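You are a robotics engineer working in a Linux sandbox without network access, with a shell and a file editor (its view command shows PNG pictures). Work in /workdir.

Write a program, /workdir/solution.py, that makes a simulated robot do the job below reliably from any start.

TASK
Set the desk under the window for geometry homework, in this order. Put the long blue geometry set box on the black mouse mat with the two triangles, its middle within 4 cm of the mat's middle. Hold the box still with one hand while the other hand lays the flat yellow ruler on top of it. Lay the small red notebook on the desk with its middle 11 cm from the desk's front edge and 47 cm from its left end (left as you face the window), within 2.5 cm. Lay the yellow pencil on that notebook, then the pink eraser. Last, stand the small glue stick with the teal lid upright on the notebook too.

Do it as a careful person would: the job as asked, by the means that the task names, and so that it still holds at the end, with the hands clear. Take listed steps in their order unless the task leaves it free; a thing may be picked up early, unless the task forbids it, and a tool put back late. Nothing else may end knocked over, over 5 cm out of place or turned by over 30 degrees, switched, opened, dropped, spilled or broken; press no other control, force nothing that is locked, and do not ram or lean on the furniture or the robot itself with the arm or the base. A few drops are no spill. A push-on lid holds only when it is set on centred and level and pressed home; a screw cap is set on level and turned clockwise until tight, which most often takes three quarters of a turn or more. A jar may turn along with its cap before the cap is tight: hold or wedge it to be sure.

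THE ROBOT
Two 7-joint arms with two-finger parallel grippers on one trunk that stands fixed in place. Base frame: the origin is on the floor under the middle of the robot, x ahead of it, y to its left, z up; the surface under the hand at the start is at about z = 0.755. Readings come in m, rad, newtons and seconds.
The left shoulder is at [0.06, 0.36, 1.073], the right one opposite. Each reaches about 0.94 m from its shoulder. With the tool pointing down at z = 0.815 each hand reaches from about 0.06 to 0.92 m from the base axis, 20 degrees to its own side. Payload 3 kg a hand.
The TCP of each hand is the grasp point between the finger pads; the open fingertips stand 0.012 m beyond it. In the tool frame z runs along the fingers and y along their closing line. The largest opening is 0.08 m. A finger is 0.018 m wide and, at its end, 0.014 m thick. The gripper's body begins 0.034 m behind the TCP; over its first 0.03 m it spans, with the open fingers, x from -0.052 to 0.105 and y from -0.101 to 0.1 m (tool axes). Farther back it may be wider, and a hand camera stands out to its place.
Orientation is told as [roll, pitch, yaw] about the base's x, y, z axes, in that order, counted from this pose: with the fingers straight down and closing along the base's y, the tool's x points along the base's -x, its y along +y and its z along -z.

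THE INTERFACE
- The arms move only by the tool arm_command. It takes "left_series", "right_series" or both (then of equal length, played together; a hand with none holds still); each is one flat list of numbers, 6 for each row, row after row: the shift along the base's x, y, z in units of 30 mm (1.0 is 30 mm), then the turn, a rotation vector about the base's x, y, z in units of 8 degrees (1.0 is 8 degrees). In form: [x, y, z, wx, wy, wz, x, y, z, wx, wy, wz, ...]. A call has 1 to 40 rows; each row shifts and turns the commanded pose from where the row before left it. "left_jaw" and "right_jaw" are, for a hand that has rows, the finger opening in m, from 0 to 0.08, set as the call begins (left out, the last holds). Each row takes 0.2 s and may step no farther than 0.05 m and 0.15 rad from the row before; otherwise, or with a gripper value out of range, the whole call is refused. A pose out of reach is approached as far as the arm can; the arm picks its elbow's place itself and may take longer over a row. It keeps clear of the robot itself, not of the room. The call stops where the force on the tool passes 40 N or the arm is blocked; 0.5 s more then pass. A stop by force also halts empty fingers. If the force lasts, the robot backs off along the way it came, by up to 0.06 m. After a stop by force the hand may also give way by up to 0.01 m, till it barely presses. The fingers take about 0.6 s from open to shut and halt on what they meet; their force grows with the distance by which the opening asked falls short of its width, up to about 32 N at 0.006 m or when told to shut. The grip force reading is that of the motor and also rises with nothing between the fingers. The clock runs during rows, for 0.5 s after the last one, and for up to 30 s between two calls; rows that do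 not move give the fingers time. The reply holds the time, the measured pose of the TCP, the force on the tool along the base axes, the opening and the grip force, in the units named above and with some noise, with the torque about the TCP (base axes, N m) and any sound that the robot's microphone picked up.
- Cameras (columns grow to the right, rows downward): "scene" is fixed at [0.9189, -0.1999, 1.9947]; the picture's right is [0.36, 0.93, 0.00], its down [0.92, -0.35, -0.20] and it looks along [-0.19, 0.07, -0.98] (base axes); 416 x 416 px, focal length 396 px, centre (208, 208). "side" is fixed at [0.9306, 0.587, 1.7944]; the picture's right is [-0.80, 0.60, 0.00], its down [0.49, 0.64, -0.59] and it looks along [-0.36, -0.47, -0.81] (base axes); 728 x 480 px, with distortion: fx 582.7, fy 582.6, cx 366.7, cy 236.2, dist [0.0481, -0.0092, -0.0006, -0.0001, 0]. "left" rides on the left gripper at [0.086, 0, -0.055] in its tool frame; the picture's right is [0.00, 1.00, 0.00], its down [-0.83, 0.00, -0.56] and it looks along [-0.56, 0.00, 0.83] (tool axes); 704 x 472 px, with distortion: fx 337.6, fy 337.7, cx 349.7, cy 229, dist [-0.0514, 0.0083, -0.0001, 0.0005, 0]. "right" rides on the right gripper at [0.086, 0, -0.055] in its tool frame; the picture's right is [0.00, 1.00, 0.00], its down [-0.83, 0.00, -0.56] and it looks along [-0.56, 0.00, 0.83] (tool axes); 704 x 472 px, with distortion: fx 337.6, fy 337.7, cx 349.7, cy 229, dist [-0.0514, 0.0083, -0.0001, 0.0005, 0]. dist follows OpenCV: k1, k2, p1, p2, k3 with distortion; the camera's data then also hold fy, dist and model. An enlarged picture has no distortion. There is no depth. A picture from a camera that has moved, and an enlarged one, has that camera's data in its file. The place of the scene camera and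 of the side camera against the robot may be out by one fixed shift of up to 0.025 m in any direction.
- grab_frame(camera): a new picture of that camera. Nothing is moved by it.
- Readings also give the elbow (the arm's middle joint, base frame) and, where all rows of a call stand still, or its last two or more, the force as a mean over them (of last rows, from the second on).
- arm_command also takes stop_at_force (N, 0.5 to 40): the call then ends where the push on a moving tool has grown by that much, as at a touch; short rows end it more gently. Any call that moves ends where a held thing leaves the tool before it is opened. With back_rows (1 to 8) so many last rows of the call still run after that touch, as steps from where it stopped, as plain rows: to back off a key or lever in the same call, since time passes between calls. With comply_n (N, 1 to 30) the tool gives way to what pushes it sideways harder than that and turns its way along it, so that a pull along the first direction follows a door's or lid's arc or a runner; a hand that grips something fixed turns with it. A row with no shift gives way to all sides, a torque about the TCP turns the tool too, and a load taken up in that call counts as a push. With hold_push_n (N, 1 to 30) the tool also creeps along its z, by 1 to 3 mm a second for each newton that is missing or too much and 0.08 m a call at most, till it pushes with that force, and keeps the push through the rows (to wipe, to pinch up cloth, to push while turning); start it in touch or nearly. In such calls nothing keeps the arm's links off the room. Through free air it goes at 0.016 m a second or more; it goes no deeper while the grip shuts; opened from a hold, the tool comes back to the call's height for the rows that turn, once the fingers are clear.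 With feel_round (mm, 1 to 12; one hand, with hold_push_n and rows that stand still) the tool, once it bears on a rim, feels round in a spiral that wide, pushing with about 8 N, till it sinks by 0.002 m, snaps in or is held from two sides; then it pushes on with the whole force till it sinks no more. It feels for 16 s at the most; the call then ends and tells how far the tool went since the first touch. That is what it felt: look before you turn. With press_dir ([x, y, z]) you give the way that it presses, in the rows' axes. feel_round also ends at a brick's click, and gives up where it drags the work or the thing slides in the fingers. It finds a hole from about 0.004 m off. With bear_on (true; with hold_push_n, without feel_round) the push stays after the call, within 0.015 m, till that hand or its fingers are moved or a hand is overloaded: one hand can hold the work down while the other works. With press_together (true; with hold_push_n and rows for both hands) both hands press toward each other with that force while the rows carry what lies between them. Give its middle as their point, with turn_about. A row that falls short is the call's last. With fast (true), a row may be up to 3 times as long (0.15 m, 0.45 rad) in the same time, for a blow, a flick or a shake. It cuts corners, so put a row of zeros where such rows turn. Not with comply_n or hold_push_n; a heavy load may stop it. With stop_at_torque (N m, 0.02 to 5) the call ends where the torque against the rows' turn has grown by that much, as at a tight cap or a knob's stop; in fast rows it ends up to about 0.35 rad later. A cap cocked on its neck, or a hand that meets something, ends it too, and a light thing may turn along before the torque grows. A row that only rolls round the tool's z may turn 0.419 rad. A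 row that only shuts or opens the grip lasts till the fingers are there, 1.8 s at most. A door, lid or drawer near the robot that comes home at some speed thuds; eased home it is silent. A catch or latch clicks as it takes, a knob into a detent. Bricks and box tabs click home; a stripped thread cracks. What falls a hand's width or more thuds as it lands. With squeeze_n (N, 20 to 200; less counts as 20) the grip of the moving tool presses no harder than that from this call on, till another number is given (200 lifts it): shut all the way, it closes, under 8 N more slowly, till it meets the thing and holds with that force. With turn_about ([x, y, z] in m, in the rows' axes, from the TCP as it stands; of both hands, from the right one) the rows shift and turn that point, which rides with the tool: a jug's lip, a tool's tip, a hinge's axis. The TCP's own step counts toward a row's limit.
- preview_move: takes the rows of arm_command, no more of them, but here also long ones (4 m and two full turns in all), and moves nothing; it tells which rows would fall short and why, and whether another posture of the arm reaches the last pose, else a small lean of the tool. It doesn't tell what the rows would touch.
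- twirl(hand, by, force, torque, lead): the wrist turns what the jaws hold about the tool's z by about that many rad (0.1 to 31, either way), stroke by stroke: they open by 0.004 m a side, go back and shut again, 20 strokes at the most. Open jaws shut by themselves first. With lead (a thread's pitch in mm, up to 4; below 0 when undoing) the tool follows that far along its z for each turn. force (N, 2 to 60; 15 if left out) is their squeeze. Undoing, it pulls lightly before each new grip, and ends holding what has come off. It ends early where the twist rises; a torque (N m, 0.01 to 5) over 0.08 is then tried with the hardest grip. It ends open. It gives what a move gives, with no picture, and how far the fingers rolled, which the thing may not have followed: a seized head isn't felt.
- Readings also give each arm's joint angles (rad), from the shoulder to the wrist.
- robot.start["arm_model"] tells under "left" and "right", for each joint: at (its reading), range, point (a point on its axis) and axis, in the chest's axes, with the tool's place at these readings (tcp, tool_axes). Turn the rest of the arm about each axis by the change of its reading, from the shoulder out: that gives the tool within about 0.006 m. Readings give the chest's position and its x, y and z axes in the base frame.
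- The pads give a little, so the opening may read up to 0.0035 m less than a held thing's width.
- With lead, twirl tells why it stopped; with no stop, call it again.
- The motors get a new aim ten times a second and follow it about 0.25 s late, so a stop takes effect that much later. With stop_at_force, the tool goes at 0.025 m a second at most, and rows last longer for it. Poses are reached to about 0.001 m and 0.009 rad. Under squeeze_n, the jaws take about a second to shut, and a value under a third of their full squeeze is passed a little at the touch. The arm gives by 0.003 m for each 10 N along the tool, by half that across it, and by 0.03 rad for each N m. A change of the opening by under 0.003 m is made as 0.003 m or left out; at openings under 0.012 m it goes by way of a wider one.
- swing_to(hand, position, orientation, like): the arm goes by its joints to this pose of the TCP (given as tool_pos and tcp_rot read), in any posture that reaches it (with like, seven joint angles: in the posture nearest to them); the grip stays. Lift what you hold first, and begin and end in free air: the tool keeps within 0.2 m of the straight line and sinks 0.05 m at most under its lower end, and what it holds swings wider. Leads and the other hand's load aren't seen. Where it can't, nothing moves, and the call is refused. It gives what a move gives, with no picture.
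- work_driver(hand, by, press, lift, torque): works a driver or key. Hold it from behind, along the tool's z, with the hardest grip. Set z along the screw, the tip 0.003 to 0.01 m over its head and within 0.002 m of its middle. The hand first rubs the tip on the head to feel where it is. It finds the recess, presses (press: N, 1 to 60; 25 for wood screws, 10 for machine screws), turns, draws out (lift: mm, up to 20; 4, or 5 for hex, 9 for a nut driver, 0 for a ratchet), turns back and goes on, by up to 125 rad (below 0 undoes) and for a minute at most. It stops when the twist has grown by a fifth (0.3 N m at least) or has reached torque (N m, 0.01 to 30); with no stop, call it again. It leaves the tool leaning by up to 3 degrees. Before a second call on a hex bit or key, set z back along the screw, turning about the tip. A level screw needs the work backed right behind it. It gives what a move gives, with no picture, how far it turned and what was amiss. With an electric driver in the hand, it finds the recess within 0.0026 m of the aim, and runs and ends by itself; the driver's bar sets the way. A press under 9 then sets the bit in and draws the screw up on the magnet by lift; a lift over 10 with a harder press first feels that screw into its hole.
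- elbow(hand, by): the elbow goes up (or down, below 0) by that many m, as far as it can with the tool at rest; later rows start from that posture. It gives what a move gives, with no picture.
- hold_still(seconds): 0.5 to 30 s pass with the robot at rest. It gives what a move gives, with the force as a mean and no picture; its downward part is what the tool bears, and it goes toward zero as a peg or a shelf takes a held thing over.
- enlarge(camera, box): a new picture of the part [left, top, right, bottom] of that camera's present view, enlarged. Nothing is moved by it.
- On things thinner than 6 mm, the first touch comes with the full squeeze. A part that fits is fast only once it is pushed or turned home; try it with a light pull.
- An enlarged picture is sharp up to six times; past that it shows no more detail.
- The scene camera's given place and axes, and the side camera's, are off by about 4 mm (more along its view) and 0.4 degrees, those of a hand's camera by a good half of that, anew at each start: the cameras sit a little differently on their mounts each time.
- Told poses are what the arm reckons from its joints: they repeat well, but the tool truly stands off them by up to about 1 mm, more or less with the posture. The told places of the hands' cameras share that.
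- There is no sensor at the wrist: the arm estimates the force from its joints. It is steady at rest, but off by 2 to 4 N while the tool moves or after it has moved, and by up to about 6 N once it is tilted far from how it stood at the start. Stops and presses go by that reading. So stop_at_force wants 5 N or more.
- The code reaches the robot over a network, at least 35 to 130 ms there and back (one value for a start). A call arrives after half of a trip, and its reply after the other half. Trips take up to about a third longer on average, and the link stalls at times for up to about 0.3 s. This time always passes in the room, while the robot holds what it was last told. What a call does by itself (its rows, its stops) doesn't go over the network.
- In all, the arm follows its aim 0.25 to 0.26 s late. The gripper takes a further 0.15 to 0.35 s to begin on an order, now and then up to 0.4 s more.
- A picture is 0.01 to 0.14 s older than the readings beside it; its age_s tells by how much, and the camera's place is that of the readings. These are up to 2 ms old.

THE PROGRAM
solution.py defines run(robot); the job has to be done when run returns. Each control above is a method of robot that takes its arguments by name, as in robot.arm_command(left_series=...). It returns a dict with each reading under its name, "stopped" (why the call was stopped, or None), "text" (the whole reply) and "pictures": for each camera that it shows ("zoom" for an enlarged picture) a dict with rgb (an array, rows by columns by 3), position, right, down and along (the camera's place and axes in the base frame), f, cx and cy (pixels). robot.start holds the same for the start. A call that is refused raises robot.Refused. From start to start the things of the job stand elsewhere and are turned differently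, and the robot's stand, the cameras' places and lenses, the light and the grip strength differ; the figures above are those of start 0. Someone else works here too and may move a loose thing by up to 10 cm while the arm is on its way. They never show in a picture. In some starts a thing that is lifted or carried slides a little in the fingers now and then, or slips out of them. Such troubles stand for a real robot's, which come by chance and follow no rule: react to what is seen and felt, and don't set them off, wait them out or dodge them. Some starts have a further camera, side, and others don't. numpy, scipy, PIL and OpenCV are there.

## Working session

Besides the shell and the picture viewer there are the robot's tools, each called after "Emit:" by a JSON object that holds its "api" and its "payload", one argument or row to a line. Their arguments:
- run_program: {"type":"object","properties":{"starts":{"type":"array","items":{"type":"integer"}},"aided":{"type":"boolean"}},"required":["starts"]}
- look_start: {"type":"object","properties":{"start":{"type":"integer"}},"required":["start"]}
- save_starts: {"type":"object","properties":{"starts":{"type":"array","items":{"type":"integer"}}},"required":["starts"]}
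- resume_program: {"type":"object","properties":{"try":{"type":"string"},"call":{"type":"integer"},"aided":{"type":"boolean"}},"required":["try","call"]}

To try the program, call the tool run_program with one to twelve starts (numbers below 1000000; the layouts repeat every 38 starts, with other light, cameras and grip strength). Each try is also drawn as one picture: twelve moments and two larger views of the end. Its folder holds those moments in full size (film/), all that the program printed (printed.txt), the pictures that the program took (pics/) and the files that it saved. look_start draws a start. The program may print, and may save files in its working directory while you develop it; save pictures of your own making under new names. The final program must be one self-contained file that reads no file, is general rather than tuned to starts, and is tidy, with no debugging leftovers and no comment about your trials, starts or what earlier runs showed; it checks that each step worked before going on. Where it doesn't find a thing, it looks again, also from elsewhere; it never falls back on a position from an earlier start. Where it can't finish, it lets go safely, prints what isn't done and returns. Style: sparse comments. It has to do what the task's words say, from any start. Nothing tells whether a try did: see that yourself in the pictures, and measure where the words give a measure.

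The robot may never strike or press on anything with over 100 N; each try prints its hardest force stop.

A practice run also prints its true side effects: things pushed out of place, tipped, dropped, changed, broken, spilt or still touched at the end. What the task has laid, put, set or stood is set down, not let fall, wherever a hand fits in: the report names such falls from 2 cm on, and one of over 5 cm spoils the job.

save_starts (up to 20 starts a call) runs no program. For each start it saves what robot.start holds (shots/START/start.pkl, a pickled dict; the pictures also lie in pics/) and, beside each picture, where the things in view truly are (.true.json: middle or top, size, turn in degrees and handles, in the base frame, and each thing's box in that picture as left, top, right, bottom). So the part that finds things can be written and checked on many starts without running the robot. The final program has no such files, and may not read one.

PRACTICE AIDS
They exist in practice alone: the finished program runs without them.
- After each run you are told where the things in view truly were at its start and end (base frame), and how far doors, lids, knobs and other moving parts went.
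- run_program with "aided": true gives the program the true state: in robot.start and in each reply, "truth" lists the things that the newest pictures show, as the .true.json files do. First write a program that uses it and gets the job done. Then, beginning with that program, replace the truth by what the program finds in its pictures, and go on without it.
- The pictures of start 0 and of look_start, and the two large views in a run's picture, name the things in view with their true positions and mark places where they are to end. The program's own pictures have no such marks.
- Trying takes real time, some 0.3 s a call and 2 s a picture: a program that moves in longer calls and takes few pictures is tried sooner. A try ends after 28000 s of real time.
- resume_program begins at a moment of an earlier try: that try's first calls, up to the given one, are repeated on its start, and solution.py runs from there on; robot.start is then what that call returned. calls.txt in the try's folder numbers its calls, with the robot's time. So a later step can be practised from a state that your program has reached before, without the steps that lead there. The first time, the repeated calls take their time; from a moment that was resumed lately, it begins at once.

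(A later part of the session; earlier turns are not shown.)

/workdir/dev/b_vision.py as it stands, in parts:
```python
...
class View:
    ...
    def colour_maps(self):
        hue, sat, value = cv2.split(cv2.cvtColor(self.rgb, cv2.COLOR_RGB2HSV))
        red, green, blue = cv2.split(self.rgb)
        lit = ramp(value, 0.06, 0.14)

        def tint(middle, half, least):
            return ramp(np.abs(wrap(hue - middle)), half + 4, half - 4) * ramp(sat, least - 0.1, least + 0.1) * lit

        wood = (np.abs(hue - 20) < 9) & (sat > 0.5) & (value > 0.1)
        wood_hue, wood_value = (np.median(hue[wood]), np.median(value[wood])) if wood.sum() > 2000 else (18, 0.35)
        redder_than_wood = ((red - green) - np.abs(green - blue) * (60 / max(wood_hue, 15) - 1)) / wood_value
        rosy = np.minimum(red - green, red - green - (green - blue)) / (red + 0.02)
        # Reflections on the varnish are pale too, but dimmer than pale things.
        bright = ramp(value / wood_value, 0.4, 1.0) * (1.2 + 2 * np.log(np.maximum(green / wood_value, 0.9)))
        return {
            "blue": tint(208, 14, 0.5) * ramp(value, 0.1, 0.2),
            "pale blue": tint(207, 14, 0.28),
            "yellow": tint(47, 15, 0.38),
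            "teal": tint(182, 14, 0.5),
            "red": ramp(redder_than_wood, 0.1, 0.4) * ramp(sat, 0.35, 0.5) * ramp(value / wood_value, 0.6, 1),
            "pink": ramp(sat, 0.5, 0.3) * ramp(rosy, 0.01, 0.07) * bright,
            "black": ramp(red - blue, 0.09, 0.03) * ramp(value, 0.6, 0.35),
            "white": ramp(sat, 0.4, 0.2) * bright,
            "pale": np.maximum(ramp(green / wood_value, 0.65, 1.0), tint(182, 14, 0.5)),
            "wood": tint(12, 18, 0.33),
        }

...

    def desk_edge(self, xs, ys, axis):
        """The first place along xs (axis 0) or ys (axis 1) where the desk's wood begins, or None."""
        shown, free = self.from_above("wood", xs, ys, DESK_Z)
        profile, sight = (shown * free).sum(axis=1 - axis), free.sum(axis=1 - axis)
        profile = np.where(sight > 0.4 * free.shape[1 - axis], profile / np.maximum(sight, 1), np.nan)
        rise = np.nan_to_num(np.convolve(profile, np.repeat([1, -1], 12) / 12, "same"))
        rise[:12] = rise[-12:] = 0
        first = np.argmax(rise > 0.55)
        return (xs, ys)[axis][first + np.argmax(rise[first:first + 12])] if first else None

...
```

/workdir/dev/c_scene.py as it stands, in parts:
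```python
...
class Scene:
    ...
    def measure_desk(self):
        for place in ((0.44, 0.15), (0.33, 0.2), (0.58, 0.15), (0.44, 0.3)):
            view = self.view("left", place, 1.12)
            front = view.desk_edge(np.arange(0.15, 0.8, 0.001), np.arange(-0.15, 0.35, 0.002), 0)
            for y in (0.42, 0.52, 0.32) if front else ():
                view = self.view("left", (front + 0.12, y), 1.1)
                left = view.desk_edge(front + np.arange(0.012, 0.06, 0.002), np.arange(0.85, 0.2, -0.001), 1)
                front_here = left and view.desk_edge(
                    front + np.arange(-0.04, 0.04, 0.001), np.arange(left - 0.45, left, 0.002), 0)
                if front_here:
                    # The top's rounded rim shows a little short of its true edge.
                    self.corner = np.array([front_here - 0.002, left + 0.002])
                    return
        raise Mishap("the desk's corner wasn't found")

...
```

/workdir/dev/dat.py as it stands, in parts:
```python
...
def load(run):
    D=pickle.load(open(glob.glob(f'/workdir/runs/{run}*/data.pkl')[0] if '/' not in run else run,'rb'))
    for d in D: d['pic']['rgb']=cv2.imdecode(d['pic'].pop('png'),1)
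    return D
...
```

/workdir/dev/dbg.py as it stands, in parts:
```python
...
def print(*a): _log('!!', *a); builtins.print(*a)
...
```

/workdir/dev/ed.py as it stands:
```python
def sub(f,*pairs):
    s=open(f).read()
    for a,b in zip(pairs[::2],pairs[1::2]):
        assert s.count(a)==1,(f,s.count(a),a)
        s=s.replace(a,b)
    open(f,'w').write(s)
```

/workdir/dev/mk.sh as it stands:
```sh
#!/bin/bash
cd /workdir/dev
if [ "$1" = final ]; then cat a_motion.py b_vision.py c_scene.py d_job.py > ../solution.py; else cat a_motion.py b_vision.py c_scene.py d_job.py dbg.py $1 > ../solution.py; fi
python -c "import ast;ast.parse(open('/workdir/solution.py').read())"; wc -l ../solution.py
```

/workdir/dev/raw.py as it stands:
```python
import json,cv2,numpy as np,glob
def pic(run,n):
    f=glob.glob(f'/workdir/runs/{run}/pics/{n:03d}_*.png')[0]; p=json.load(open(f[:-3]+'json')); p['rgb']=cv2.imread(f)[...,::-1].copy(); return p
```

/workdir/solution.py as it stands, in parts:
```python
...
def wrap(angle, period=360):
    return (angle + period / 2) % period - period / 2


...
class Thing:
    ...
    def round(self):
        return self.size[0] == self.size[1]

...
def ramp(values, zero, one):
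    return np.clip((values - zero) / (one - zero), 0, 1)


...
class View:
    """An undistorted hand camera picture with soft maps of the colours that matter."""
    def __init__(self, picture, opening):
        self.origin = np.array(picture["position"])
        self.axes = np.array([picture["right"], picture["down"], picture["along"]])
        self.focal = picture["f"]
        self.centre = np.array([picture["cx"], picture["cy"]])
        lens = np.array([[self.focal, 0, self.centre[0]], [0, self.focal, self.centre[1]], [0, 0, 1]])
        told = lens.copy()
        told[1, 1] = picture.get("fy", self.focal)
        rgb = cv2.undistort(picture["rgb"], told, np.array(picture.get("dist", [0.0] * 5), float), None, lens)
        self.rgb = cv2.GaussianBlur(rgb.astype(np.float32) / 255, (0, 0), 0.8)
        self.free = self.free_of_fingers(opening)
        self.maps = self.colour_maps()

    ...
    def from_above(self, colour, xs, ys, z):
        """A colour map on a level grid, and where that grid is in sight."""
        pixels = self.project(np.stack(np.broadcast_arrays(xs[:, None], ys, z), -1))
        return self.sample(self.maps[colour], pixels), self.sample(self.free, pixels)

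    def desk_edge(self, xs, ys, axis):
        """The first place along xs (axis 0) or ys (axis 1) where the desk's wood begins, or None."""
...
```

```bash
cd /workdir/dev && cat > edge4.py <<'E'
import sys,glob,json,re; sys.path.insert(0,'/workdir')
from raw import pic
import solution as S, numpy as np, cv2
from multiprocessing import Pool
cv2.setNumThreads(1)
np.set_printoptions(precision=2, suppress=True, linewidth=220)
runs={}
for d in sorted(glob.glob('/workdir/runs/0*_start*')):
    if int(d.split('/')[-1][:3])>=16 and glob.glob(d+'/pics/003_left.png') and glob.glob(d+'/pics/006_left.png'): runs[int(d.split('start')[1])]=d.split('/')[-1]
def wood(v,mode):
    hue,sat,val=cv2.split(cv2.cvtColor(v.rgb,cv2.COLOR_RGB2HSV))
    w=(np.abs(hue-20)<9)&(sat>.5)&(val>.1); ws=np.median(sat[w]) if w.sum()>2000 else .7
    least={'old':.33,'.38':.38,'.42':.42,'rel.5':.5*ws,'rel.55':.55*ws}[mode]
    return S.ramp(np.abs(S.wrap(hue-12)),22,14)*S.ramp(sat,least-.1,least+.1)*S.ramp(val,.06,.14)
def rise(v,xs,ys,axis):
    shown,free=v.from_above('wood',xs,ys,.755)
    p,s=(shown*free).sum(axis=1-axis),free.sum(axis=1-axis)
    p=np.where(s>.4*free.shape[1-axis],p/np.maximum(s,1),np.nan)
    r=np.nan_to_num(np.convolve(p,np.repeat([1,-1],12)/12,'same')); r[:12]=r[-12:]=0
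    return r
MODES=['old','.38','.42','rel.5','rel.55']
def work(item):
    n,run=item; a,b=pic(run,3),pic(run,6); out={}
    front=round((b['position'][0]-.0512-.285)/.05)*.05+.285
    v=S.View(b,.08); left=v.desk_edge(front+np.arange(.012,.06,.002),np.arange(.85,.2,-.001),1); left=round((left-.535)/.05)*.05+.535
    for cast in (-.07,0,.07):
        vs=[S.View(dict(p,rgb=np.clip(p['rgb']*np.array([1+cast,1,1-cast]),0,255).astype(np.uint8)),.08) for p in (a,b)]
        for m in MODES:
            for v in vs: v.maps['wood']=wood(v,m)
            res=[]
            for v,xs,ys,ax,t in ((vs[0],np.arange(.15,.8,.001),np.arange(-.15,.35,.002),0,front),(vs[1],front+np.arange(.012,.06,.002),np.arange(.85,.2,-.001),1,left),(vs[1],front+np.arange(-.04,.04,.001),np.arange(left-.45,left,.002),0,front)):
                r=rise(v,xs,ys,ax); c=(xs,ys)[ax]; i=np.argmin(abs(c-t))
                res+=[r[i-8:i+9].max(),r[:i-18].max()]
            out[cast,m]=res
    return n,out
with Pool(8) as P: R=dict(P.map(work,runs.items()))
print(len(R),'starts; columns: least true, greatest false for front / left / front again')
for k in next(iter(R.values())):
    A=np.array([r[k] for r in R.values()]); print(k,np.c_[A[:,::2].min(0),A[:,1::2].max(0)].ravel())
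E
python edge4.py
```

```text
multiprocessing.pool.RemoteTraceback: 
"""
Traceback (most recent call last):
  File "/workdir/dev/edge4.py", line 25, in work
    v=S.View(b,.08); left=v.desk_edge(front+np.arange(.012,.06,.002),np.arange(.85,.2,-.001),1); left=round((left-.535)/.05)*.05+.535
                                                                                                             ~~~~^~~~~
TypeError: unsupported operand type(s) for -: 'NoneType' and 'float'
"""

The above exception was the direct cause of the following exception:

Traceback (most recent call last):
  File "/workdir/dev/edge4.py", line 36, in <module>
    with Pool(8) as P: R=dict(P.map(work,runs.items()))
                              ~~~~~^^^^^^^^^^^^^^^^^^^
TypeError: unsupported operand type(s) for -: 'NoneType' and 'float'
```

```bash
cd /workdir/dev && python - <<'E'
from ed import sub
sub('edge4.py', """    front=round((b['position'][0]-.0512-.285)/.05)*.05+.285
    v=S.View(b,.08); left=v.desk_edge(front+np.arange(.012,.06,.002),np.arange(.85,.2,-.001),1); left=round((left-.535)/.05)*.05+.535
""", """    front,left=CORNER[n%38]
    v=S.View(b,.08)
    if not v.desk_edge(front+np.arange(.012,.06,.002),np.arange(.85,.2,-.001),1): print('no left edge in first picture of',run,np.round(b['position'],2),front,left)
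""", "MODES=[", """CORNER={}
for f in sorted(glob.glob('/workdir/runs/01[5678]_*/log.txt')):
    m=re.search(r'corner \\[ ?([\\d.]+) +([\\d.]+)',open(f).read())
    if m: CORNER[int(f.split('start')[1].split('/')[0])%38]=[round((float(x)-.035)/.05)*.05+.035 for x in m.groups()]
MODES=[""")
E
python edge4.py
```

```text
no left edge in first picture of 017_start22 [0.26 0.2  1.2 ] 0.43500000000000005 0.485
no left edge in first picture of 022_start1022 [0.26 0.2  1.19] 0.485 0.535
no left edge in first picture of 016_start16 [0.26 0.2  1.19] 0.485 0.485
no left edge in first picture of 030_start1025 [0.26 0.2  1.19] 0.485 0.485
no left edge in first picture of 018_start30 [0.26 0.2  1.2 ] 0.43500000000000005 0.5850000000000001
no left edge in first picture of 022_start1021 [0.26 0.2  1.2 ] 0.535 0.535
no left edge in first picture of 031_start1042 [0.26 0.2  1.2 ] 0.485 0.485
no left edge in first picture of 023_start1012 [0.26 0.2  1.2 ] 0.485 0.5850000000000001
no left edge in first picture of 030_start1030 [0.26 0.2  1.2 ] 0.485 0.535multiprocessing.pool.RemoteTraceback: 
"""
Traceback (most recent call last):
  File "/workdir/dev/edge4.py", line 28, in work
    front,left=CORNER[n%38]
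               ~~~~~~^^^^^^
KeyError: 2
"""

The above exception was the direct cause of the following exception:

Traceback (most recent call last):
  File "/workdir/dev/edge4.py", line 41, in <module>
    with Pool(8) as P: R=dict(P.map(work,runs.items()))
                              ~~~~~^^^^^^^^^^^^^^^^^^^
KeyError: 2
```

```bash
cd /workdir/dev && python - <<'E'
from ed import sub
sub('edge4.py', """    v=S.View(b,.08)
    if not v.desk_edge(front+np.arange(.012,.06,.002),np.arange(.85,.2,-.001),1): print('no left edge in first picture of',run,np.round(b['position'],2),front,left)
""", """    for f in sorted(glob.glob(f'/workdir/runs/{run}/pics/*_left.json'))[2:8]:
        if abs(json.load(open(f))['position'][1]-.42)<.01: b=pic(run,int(f.split('/')[-1][:3])); break
""", "runs/01[5678]_*/log.txt", "runs/0*/log.txt", """    if m: CORNER""", """    if m and int(f.split('/')[3][:3])>=8: CORNER""",
"    front,left=CORNER[n%38]\n", "    if n%38 not in CORNER: return n,None\n    front,left=CORNER[n%38]\n",
"R=dict(P.map(work,runs.items()))", "R={k:v for k,v in P.map(work,runs.items()) if v}")
E
python edge4.py 2>&1 | tail -18
```

```text
63 starts; columns: least true, greatest false for front / left / front again
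(-0.07, 'old') [0.17 0.4  0.94 0.22 0.4  0.08]
(-0.07, '.38') [0.24 0.33 0.94 0.07 0.34 0.06]
(-0.07, '.42') [0.3  0.29 0.9  0.   0.3  0.05]
(-0.07, 'rel.5') [0.28 0.3  0.94 0.   0.38 0.07]
(-0.07, 'rel.55') [0.33 0.28 0.88 0.   0.34 0.06]
(0, 'old') [0.05 0.49 0.76 0.38 0.5  0.1 ]
(0, '.38') [0.1  0.45 0.93 0.34 0.44 0.1 ]
(0, '.42') [0.16 0.39 0.94 0.22 0.39 0.08]
(0, 'rel.5') [0.16 0.4  0.94 0.19 0.45 0.1 ]
(0, 'rel.55') [0.22 0.34 0.94 0.06 0.42 0.08]
(0.07, 'old') [0.01 0.36 0.31 0.51 0.32 0.11]
(0.07, '.38') [0.02 0.4  0.54 0.4  0.43 0.11]
(0.07, '.42') [0.05 0.47 0.73 0.34 0.48 0.1 ]
(0.07, 'rel.5') [0.05 0.47 0.77 0.34 0.46 0.1 ]
(0.07, 'rel.55') [0.1  0.44 0.93 0.28 0.47 0.1 ]
```

```bash
cd /workdir/dev && cat >> edge4.py <<'E'
w1=sorted(R,key=lambda n:R[n][0,'old'][0])[:3]; w2=sorted(R,key=lambda n:R[n][0,'rel.55'][4])[:1]
print([(n,round(float(R[n][0,'old'][0]),2)) for n in sorted(R,key=lambda n:R[n][0,'old'][0])[:14]],w2)
rows=[]
for n,k in [(n,3) for n in w1]+[(n,6) for n in w2]:
    v=S.View(pic(runs[n],k),.08); rows.append(cv2.resize(np.vstack([v.rgb[:260],np.dstack([v.maps['wood'][:260]]*3)]),None,fx=.5,fy=.5))
cv2.imwrite('m.png',np.vstack([np.hstack(rows[:2]),np.hstack(rows[2:])])[...,::-1]*255)
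E
python edge4.py 2>&1 | tail -2 | cut -c1-400
```

```text
(0.07, 'rel.55') [0.1  0.44 0.93 0.28 0.47 0.1 ]
[(33, 0.05), (1028, 0.11), (1016, 0.12), (28, 0.16), (8, 0.31), (1030, 0.34), (1036, 0.35), (1021, 0.35), (1031, 0.39), (1038, 0.46), (1045, 0.47), (1022, 0.47), (1025, 0.51), (16, 0.51)] [1046]
```

View /workdir/dev/m.png

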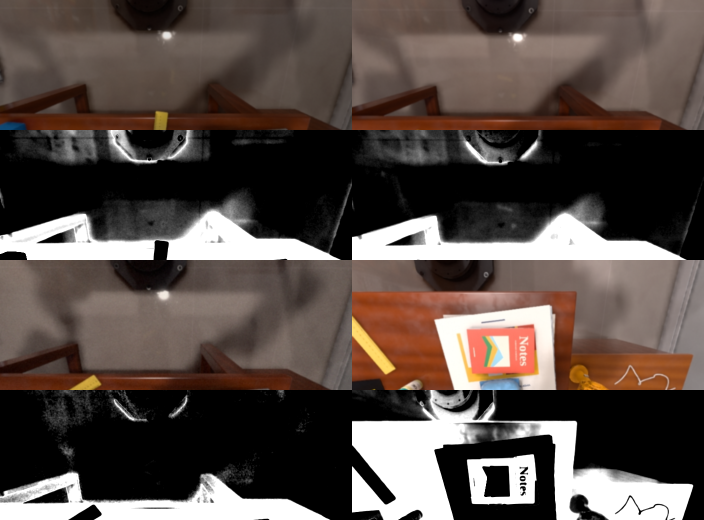

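```bash
cd /workdir/dev && python - <<'E'
from ed import sub
sub('b_vision.py',
'''        wood_hue, wood_value = (np.median(hue[wood]), np.median(value[wood])) if wood.sum() > 2000 else (18, 0.35)
''','''        wood_hue, wood_sat, wood_value = np.median(hsv[wood], axis=0) if wood.sum() > 2000 else (18, 0.7, 0.35)
''',
'''        hue, sat, value = cv2.split(cv2.cvtColor(self.rgb, cv2.COLOR_RGB2HSV))
''','''        hsv = cv2.cvtColor(self.rgb, cv2.COLOR_RGB2HSV)
        hue, sat, value = cv2.split(hsv)
''',
'''tint(12, 18, 0.33)''','''tint(12, 18, 0.52 * wood_sat)''',
'''def desk_edge(self, xs, ys, axis):''','''def desk_edge(self, xs, ys, axis, least_rise=0.55):''',
'''rise > 0.55''','''rise > least_rise''')
sub('c_scene.py', '''np.arange(left - 0.45, left, 0.002), 0)''', '''np.arange(left - 0.45, left, 0.002), 0, 0.25)''')
E
./mk.sh final; cat > edge5.py <<'E'
exec(open('edge4.py').read().split('def wood')[0]); exec('CORNER={}'+open('edge4.py').read().split('CORNER={}')[1].split('MODES=')[0])
def work(item):
    n,run=item
    if n%38 not in CORNER: return None
    front,left=CORNER[n%38]; ps=[pic(run,int(f.split('/')[-1][:3])) for f in sorted(glob.glob(f'/workdir/runs/{run}/pics/*_left.json'))[1:8]]
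    firsts=[p for p in ps if p['position'][2]>1.188]; b=[p for p in ps if abs(p['position'][1]-.42)<.01 and abs(p['position'][0]-front-.05)<.02][0]; out=[]
    for c in (-.07,0,.07):
        V=lambda p:S.View(dict(p,rgb=np.clip(p['rgb']*np.array([1+c,1,1-c]),0,255).astype(np.uint8)),.08)
        fs=[V(p).desk_edge(np.arange(.15,.8,.001),np.arange(-.15,.35,.002),0) for p in firsts]; v=V(b)
        l=v.desk_edge(front+np.arange(.012,.06,.002),np.arange(.85,.2,-.001),1); f=l and v.desk_edge(front+np.arange(-.04,.04,.001),np.arange(l-.45,l,.002),0,.25)
        out.append([any(x and abs(x-front)<.02 for x in fs),any(x and abs(x-front)>=.02 for x in fs),(f or 9)-.002-front,(l or 9)+.002-left])
    return n,out
with Pool(8) as P: R=dict(r for r in P.map(work,runs.items()) if r)
A=np.array(list(R.values()),float); print(len(R))
for i in range(3): print('first missed',[(n,CORNER[n%38][0].__round__(2)) for n in R if not R[n][i][0]],'false',[n for n in R if R[n][i][1]],'front mm',A[:,i,2].min()*1e3//1,A[:,i,2].max()*1e3//1,'left mm',A[:,i,3].min()*1e3//1,A[:,i,3].max()*1e3//1)
E
python edge5.py 2>&1 | tail -5 | cut -c1-600
```

```text
1137 ../solution.py
63
first missed [(35, 0.48), (1008, 0.29), (1023, 0.48)] false [] front mm -4.0 6.0 left mm -6.0 4.0
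first missed [(35, 0.48)] false [33] front mm -5.0 5.0 left mm -5.0 4.0
first missed [(1023, 0.48)] false [1046] front mm -5.0 5.0 left mm -5.0 5.0
```

```bash
cd /workdir/dev && cat >> edge5.py <<'E'
for n,c in ((33,0),(1046,.07),(35,0),(1008,-.07)):
    ps=[pic(runs[n],int(f.split('/')[-1][:3])) for f in sorted(glob.glob(f'/workdir/runs/{runs[n]}/pics/*_left.json'))[1:14]]
    print(n,round(CORNER[n%38][0],3),[(round(p['position'][0],2),S.View(dict(p,rgb=np.clip(p['rgb']*np.array([1+c,1,1-c]),0,255).astype(np.uint8)),.08).desk_edge(np.arange(.15,.8,.001),np.arange(-.15,.35,.002),0)) for p in ps if p['position'][2]>1.188])
E
python edge5.py 2>&1 | tail -4 | sed 's/np.float64//g; s/00000000[0-9]*//g' | cut -c1-300; ls ../shots | wc -l
```

```text
33 0.535 [(0.37, None), (0.26, (0.514)), (0.51, (0.536))]
1046 0.285 [(0.37, (0.284)), (0.26, (0.166)), (0.51, None), (0.37, None)]
35 0.485 [(0.37, None)]
1008 0.285 [(0.37, None)]
40
```

Emit:
{"api": "run_program", "payload": {
  "starts": [1046]
}}

```text
start 1046: the program ran to its end; ended at 324 s after 136 calls; force stops 1, the hardest at 40 N; side effects: none; picture: runs/032_start1046/film.png
truly, at the start (base frame, m): geometry set box middle [0.503, -0.391, 0.797], turned 65.0 degrees; mouse mat middle [0.605, -0.08, 0.756], turned 96.0 degrees; ruler middle [0.403, 0.031, 0.756], turned 28.0 degrees; notebook middle [0.41, 0.368, 0.81], turned 1.0 degrees; window desk top [0.59, -0.05, 0.755], turned -90.0 degrees; pencil middle [0.327, -0.309, 0.758], turned -116.0 degrees; big pink eraser middle [0.619, -0.369, 0.764], turned 123.0 degrees; glue stick middle [0.51, 0.13, 0.78], turned -90.0 degrees; earphone case middle [0.52, 0.365, 0.828], turned -85.0 degrees; desk lamp middle [0.725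, 0.347, 0.971], turned -90.0 degrees; desk lamp head middle [0.745, 0.112, 1.247], turned to 0.1 degrees (shut 0.0, open 50.0); glue stick lid middle [0.51, 0.13, 0.812], turned -90.0 degrees; workbook middle [0.449, 0.363, 0.798], turned -83.0 degrees; desk lamp key middle [0.685, 0.33, 0.776], slid to -0.0 (shut 0.0, open 0.002); workbook middle [0.447, 0.367, 0.789], turned -84.0 degrees; workbook middle [0.452, 0.362, 0.781], turned -90.0 degrees
truly, at the end (base frame, m): geometry set box middle [0.608, -0.082, 0.8], turned 90.0 degrees; mouse mat middle [0.605, -0.08, 0.756], turned 96.0 degrees; ruler middle [0.609, -0.107, 0.844], turned 90.0 degrees; notebook middle [0.391, 0.072, 0.762], turned 0.0 degrees; window desk top [0.59, -0.05, 0.755], turned -90.0 degrees; pencil middle [0.361, 0.065, 0.772], turned -89.0 degrees; big pink eraser middle [0.413, 0.045, 0.777], turned 91.0 degrees; glue stick middle [0.403, 0.107, 0.794], turned -100.0 degrees; workbook middle [0.449, 0.362, 0.798], turned -83.0 degrees; pen middle [0.35, -0.51, 0.759], turned -90.0 degrees; workbook middle [0.447, 0.367, 0.789], turned -84.0 degrees; earphone case middle [0.52, 0.365, 0.828], turned -85.0 degrees; workbook middle [0.452, 0.362, 0.781], turned -90.0 degrees; workbook middle [0.45, 0.366, 0.774], turned -86.0 degrees; workbook middle [0.453, 0.365, 0.767], turned -86.0 degrees; workbook middle [0.452, 0.363, 0.759], turned -83.0 degrees
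truly, parts that move: desk lamp head turns from 0 (shut) to 50 (open) degrees: 0.1 at the start, 0.1 to 0.1 on the way, 0.1 at the end; desk lamp key slides from 0 (shut) to 2 (open) mm: -0 at the start, -0 to -0 on the way, -0 at the end; monitor power key slides from 0 (shut) to 2 (open) mm: -0 at the start, -0 to -0 on the way, -0 at the end; grey laptop lid turns from 0 (shut) to 110 (open) degrees: -0 at the start, -0 to -0 on the way, -0 at the end; hand fan rotor turns from 0 (shut) to 360 (open) degrees: -0 at the start, -0 to -0 on the way, -0 at the end
The desk is set.
```

```bash
cd /workdir/dev && python - <<'E'
from ed import sub
sub('c_scene.py',
'''((0.44, 0.15), (0.33, 0.2), (0.58, 0.15), (0.44, 0.3))''', '''((0.44, 0.15), (0.58, 0.15), (0.38, 0.05), (0.5, 0.3))''',
'''view.desk_edge(np.arange(0.15, 0.8, 0.001), np.arange(-0.15, 0.35, 0.002), 0)''',
'''view.desk_edge(np.arange(0.2, place[0] + 0.07, 0.001), np.arange(-0.15, 0.35, 0.002), 0, 0.35)''',
'''np.arange(0.85, 0.2, -0.001), 1)''', '''np.arange(0.85, 0.2, -0.001), 1, 0.55)''')
sub('b_vision.py', 'least_rise=0.55', 'least_rise')
s=open('edge5.py').read().split('for n,c in')[0]
s=s.replace("np.arange(.15,.8,.001),np.arange(-.15,.35,.002),0)","np.arange(.2,p['position'][0]+.138,.001),np.arange(-.15,.35,.002),0,.35)").replace("-.001),1);","-.001),1,.55);").replace("abs(x-front)<.02","abs(x-front)<.025").replace("abs(x-front)>=.02","abs(x-front)>=.025").replace("if not R[n][i][0]]","if not R[n][i][0] and CORNER[n%38][0]<.5]")
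open('edge5.py','w').write(s)
E
./mk.sh final; awk 'length>120' ../solution.py; python edge5.py 2>&1 | tail -4 | cut -c1-500; grep -n -A15 "def measure_desk" c_scene.py
```

```text
1137 ../solution.py
63
first missed [] false [] front mm -4.0 6.0 left mm -6.0 4.0
first missed [] false [] front mm -5.0 5.0 left mm -5.0 4.0
first missed [] false [] front mm -5.0 5.0 left mm -5.0 5.0
42:    def measure_desk(self):
43-        for place in ((0.44, 0.15), (0.58, 0.15), (0.38, 0.05), (0.5, 0.3)):
44-            view = self.view("left", place, 1.12)
45-            front = view.desk_edge(np.arange(0.2, place[0] + 0.07, 0.001), np.arange(-0.15, 0.35, 0.002), 0, 0.35)
46-            for y in (0.42, 0.52, 0.32) if front else ():
47-                view = self.view("left", (front + 0.12, y), 1.1)
48-                left = view.desk_edge(front + np.arange(0.012, 0.06, 0.002), np.arange(0.85, 0.2, -0.001), 1, 0.55)
49-                front_here = left and view.desk_edge(
50-                    front + np.arange(-0.04, 0.04, 0.001), np.arange(left - 0.45, left, 0.002), 0, 0.25)
51-                if front_here:
52-                    # The top's rounded rim shows a little short of its true edge.
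53-                    self.corner = np.array([front_here - 0.002, left + 0.002])
54-                    return
55-        raise Mishap("the desk's corner wasn't found")
56-
57-    def survey(self):
```

Emit:
{"api": "save_starts", "payload": {
  "starts": [2000,2001,2002,2003,2004,2005,2006,2007,2008,2009,2010,2011,2012,2013,2014,2015,2016,2017,2018,2019]
}}

```text
shots/2000: start.pkl, pics/000_scene.true.json, pics/000_right.true.json, pics/000_left.true.json, pics/000_side.true.json
shots/2001: start.pkl, pics/000_scene.true.json, pics/000_right.true.json, pics/000_left.true.json, pics/000_side.true.json
shots/2002: start.pkl, pics/000_scene.true.json, pics/000_right.true.json, pics/000_left.true.json, pics/000_side.true.json
shots/2003: start.pkl, pics/000_scene.true.json, pics/000_right.true.json, pics/000_left.true.json, pics/000_side.true.json
shots/2004: start.pkl, pics/000_scene.true.json, pics/000_right.true.json, pics/000_left.true.json, pics/000_side.true.json
shots/2005: start.pkl, pics/000_scene.true.json, pics/000_right.true.json, pics/000_left.true.json, pics/000_side.true.json
shots/2006: start.pkl, pics/000_scene.true.json, pics/000_right.true.json, pics/000_left.true.json, pics/000_side.true.json
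shots/2007: start.pkl, pics/000_scene.true.json, pics/000_right.true.json, pics/000_left.true.json, pics/000_side.true.json
shots/2008: start.pkl, pics/000_scene.true.json, pics/000_right.true.json, pics/000_left.true.json, pics/000_side.true.json
shots/2009: start.pkl, pics/000_scene.true.json, pics/000_right.true.json, pics/000_left.true.json, pics/000_side.true.json
shots/2010: start.pkl, pics/000_scene.true.json, pics/000_right.true.json, pics/000_left.true.json, pics/000_side.true.json
shots/2011: start.pkl, pics/000_scene.true.json, pics/000_right.true.json, pics/000_left.true.json, pics/000_side.true.json
shots/2012: start.pkl, pics/000_scene.true.json, pics/000_right.true.json, pics/000_left.true.json, pics/000_side.true.json
shots/2013: start.pkl, pics/000_scene.true.json, pics/000_right.true.json, pics/000_left.true.json, pics/000_side.true.json
shots/2014: start.pkl, pics/000_scene.true.json, pics/000_right.true.json, pics/000_left.true.json, pics/000_side.true.json
shots/2015: start.pkl, pics/000_scene.true.json, pics/000_right.true.json, pics/000_left.true.json, pics/000_side.true.json
shots/2016: start.pkl, pics/000_scene.true.json, pics/000_right.true.json, pics/000_left.true.json, pics/000_side.true.json
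shots/2017: start.pkl, pics/000_scene.true.json, pics/000_right.true.json, pics/000_left.true.json, pics/000_side.true.json
shots/2018: start.pkl, pics/000_scene.true.json, pics/000_right.true.json, pics/000_left.true.json, pics/000_side.true.json
shots/2019: start.pkl, pics/000_scene.true.json, pics/000_right.true.json, pics/000_left.true.json, pics/000_side.true.json
```

Emit:
{"api": "save_starts", "payload": {
  "starts": [2020,2021,2022,2023,2024,2025,2026,2027,2028,2029,2030,2031,2032,2033,2034,2035,2036,2037,2038,2039]
}}

```text
shots/2020: start.pkl, pics/000_scene.true.json, pics/000_right.true.json, pics/000_left.true.json, pics/000_side.true.json
shots/2021: start.pkl, pics/000_scene.true.json, pics/000_right.true.json, pics/000_left.true.json, pics/000_side.true.json
shots/2022: start.pkl, pics/000_scene.true.json, pics/000_right.true.json, pics/000_left.true.json, pics/000_side.true.json
shots/2023: start.pkl, pics/000_scene.true.json, pics/000_right.true.json, pics/000_left.true.json, pics/000_side.true.json
shots/2024: start.pkl, pics/000_scene.true.json, pics/000_right.true.json, pics/000_left.true.json, pics/000_side.true.json
shots/2025: start.pkl, pics/000_scene.true.json, pics/000_right.true.json, pics/000_left.true.json, pics/000_side.true.json
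shots/2026: start.pkl, pics/000_scene.true.json, pics/000_right.true.json, pics/000_left.true.json, pics/000_side.true.json
shots/2027: start.pkl, pics/000_scene.true.json, pics/000_right.true.json, pics/000_left.true.json, pics/000_side.true.json
shots/2028: start.pkl, pics/000_scene.true.json, pics/000_right.true.json, pics/000_left.true.json, pics/000_side.true.json
shots/2029: start.pkl, pics/000_scene.true.json, pics/000_right.true.json, pics/000_left.true.json, pics/000_side.true.json
shots/2030: start.pkl, pics/000_scene.true.json, pics/000_right.true.json, pics/000_left.true.json, pics/000_side.true.json
shots/2031: start.pkl, pics/000_scene.true.json, pics/000_right.true.json, pics/000_left.true.json, pics/000_side.true.json
shots/2032: start.pkl, pics/000_scene.true.json, pics/000_right.true.json, pics/000_left.true.json, pics/000_side.true.json
shots/2033: start.pkl, pics/000_scene.true.json, pics/000_right.true.json, pics/000_left.true.json, pics/000_side.true.json
shots/2034: start.pkl, pics/000_scene.true.json, pics/000_right.true.json, pics/000_left.true.json, pics/000_side.true.json
shots/2035: start.pkl, pics/000_scene.true.json, pics/000_right.true.json, pics/000_left.true.json, pics/000_side.true.json
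shots/2036: start.pkl, pics/000_scene.true.json, pics/000_right.true.json, pics/000_left.true.json, pics/000_side.true.json
shots/2037: start.pkl, pics/000_scene.true.json, pics/000_right.true.json, pics/000_left.true.json, pics/000_side.true.json
shots/2038: start.pkl, pics/000_scene.true.json, pics/000_right.true.json, pics/000_left.true.json, pics/000_side.true.json
shots/2039: start.pkl, pics/000_scene.true.json, pics/000_right.true.json, pics/000_left.true.json, pics/000_side.true.json
```

```bash
cd /workdir/dev && cp ../solution.py final_v4.py && cat > screen.py <<'E'
import glob,cv2,numpy as np
def m(f):
    im=cv2.imread(f)[...,::-1].astype(np.float32); g=im.mean(2)
    p=np.vstack([im[420:460,60:110].reshape(-1,3),im[420:460,594:644].reshape(-1,3)]); p=p[p.sum(1)>np.median(p.sum(1))].mean(0)
    hsv=cv2.cvtColor(im/255,cv2.COLOR_RGB2HSV); w=(abs(hsv[...,0]-18)<12)&(hsv[...,1]>.5)&(hsv[...,2]>.1)
    e=lambda s:np.percentile(np.hypot(*np.gradient(cv2.GaussianBlur(g,(0,0),s)))[330:],99.5)
    return [np.log(p[0]/p[2]),np.log(p[1]**2/p[0]/p[2]),np.median(hsv[...,2][w]),e(.6)/e(3),np.median(abs(g-cv2.medianBlur(g,3))[:150].ravel()[::3].reshape(-1,50).mean(1))]
old={};new={}
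for d in glob.glob('/workdir/runs/0*_start*'):
    if int(d.split('/')[-1][:3])>=15: old[int(d.split('start')[1])]=d
for d in glob.glob('/workdir/shots/2???'): new[int(d[-4:])]=d
for cam in ('left','right'):
    O=np.array([m(d+f'/pics/000_{cam}.png') for d in old.values()]); N=np.array([m(d+f'/pics/000_{cam}.png') for d in new.values()]); ks=list(new); ko=list(old)
    for j,name in enumerate(('warm','green','bright','sharp','grain')):
        print(cam,name,'tried %.2f (%d) .. %.2f (%d)'%(O[:,j].min(),ko[O[:,j].argmin()],O[:,j].max(),ko[O[:,j].argmax()]),'| untried %.2f (%d) .. %.2f (%d)'%(N[:,j].min(),ks[N[:,j].argmin()],N[:,j].max(),ks[N[:,j].argmax()]))
E
python screen.py
```

```text
[ WARN:0@0.172] global loadsave.cpp:275 findDecoder imread_('/workdir/runs/028_start1017/pics/000_left.png'): can't open/read file: check file path/integrity
Traceback (most recent call last):
  File "/workdir/dev/screen.py", line 13, in <module>
    O=np.array([m(d+f'/pics/000_{cam}.png') for d in old.values()]); N=np.array([m(d+f'/pics/000_{cam}.png') for d in new.values()]); ks=list(new); ko=list(old)
                ~^^^^^^^^^^^^^^^^^^^^^^^^^^
  File "/workdir/dev/screen.py", line 3, in m
    im=cv2.imread(f)[...,::-1].astype(np.float32); g=im.mean(2)
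       ~~~~~~~~~~~~~^^^^^^^^^^
TypeError: 'NoneType' object is not subscriptable
```

```bash
cd /workdir/dev && cmp ../solution.py final_v4.py && echo "final in place" && sed -i "s|if int(d.split('/')\[-1\]\[:3\])>=15:|if int(d.split('/')[-1][:3])>=15 and glob.glob(d+'/pics/000_left.png'):|" screen.py && python screen.py
```

```text
final in place
left warm tried -0.16 (1034) .. 0.14 (1005) | untried -0.15 (2028) .. 0.14 (2027)
left green tried -0.09 (1026) .. 0.06 (12) | untried -0.06 (2032) .. 0.05 (2025)
left bright tried 0.24 (3) .. 0.49 (1012) | untried 0.27 (2002) .. 0.50 (2014)
left sharp tried 1.96 (28) .. 3.25 (1012) | untried 2.00 (2039) .. 3.22 (2003)
left grain tried 0.30 (1028) .. 1.34 (1044) | untried 0.34 (2002) .. 1.39 (2010)
right warm tried -0.13 (1044) .. 0.15 (1032) | untried -0.10 (2033) .. 0.13 (2014)
right green tried -0.07 (17) .. 0.12 (1032) | untried -0.08 (2028) .. 0.05 (2025)
right bright tried 0.23 (3) .. 0.52 (1043) | untried 0.22 (2034) .. 0.48 (2031)
right sharp tried 2.13 (18) .. 3.35 (1045) | untried 2.20 (2010) .. 3.30 (2014)
right grain tried 0.32 (16) .. 1.31 (1046) | untried 0.31 (2010) .. 1.37 (2018)
```

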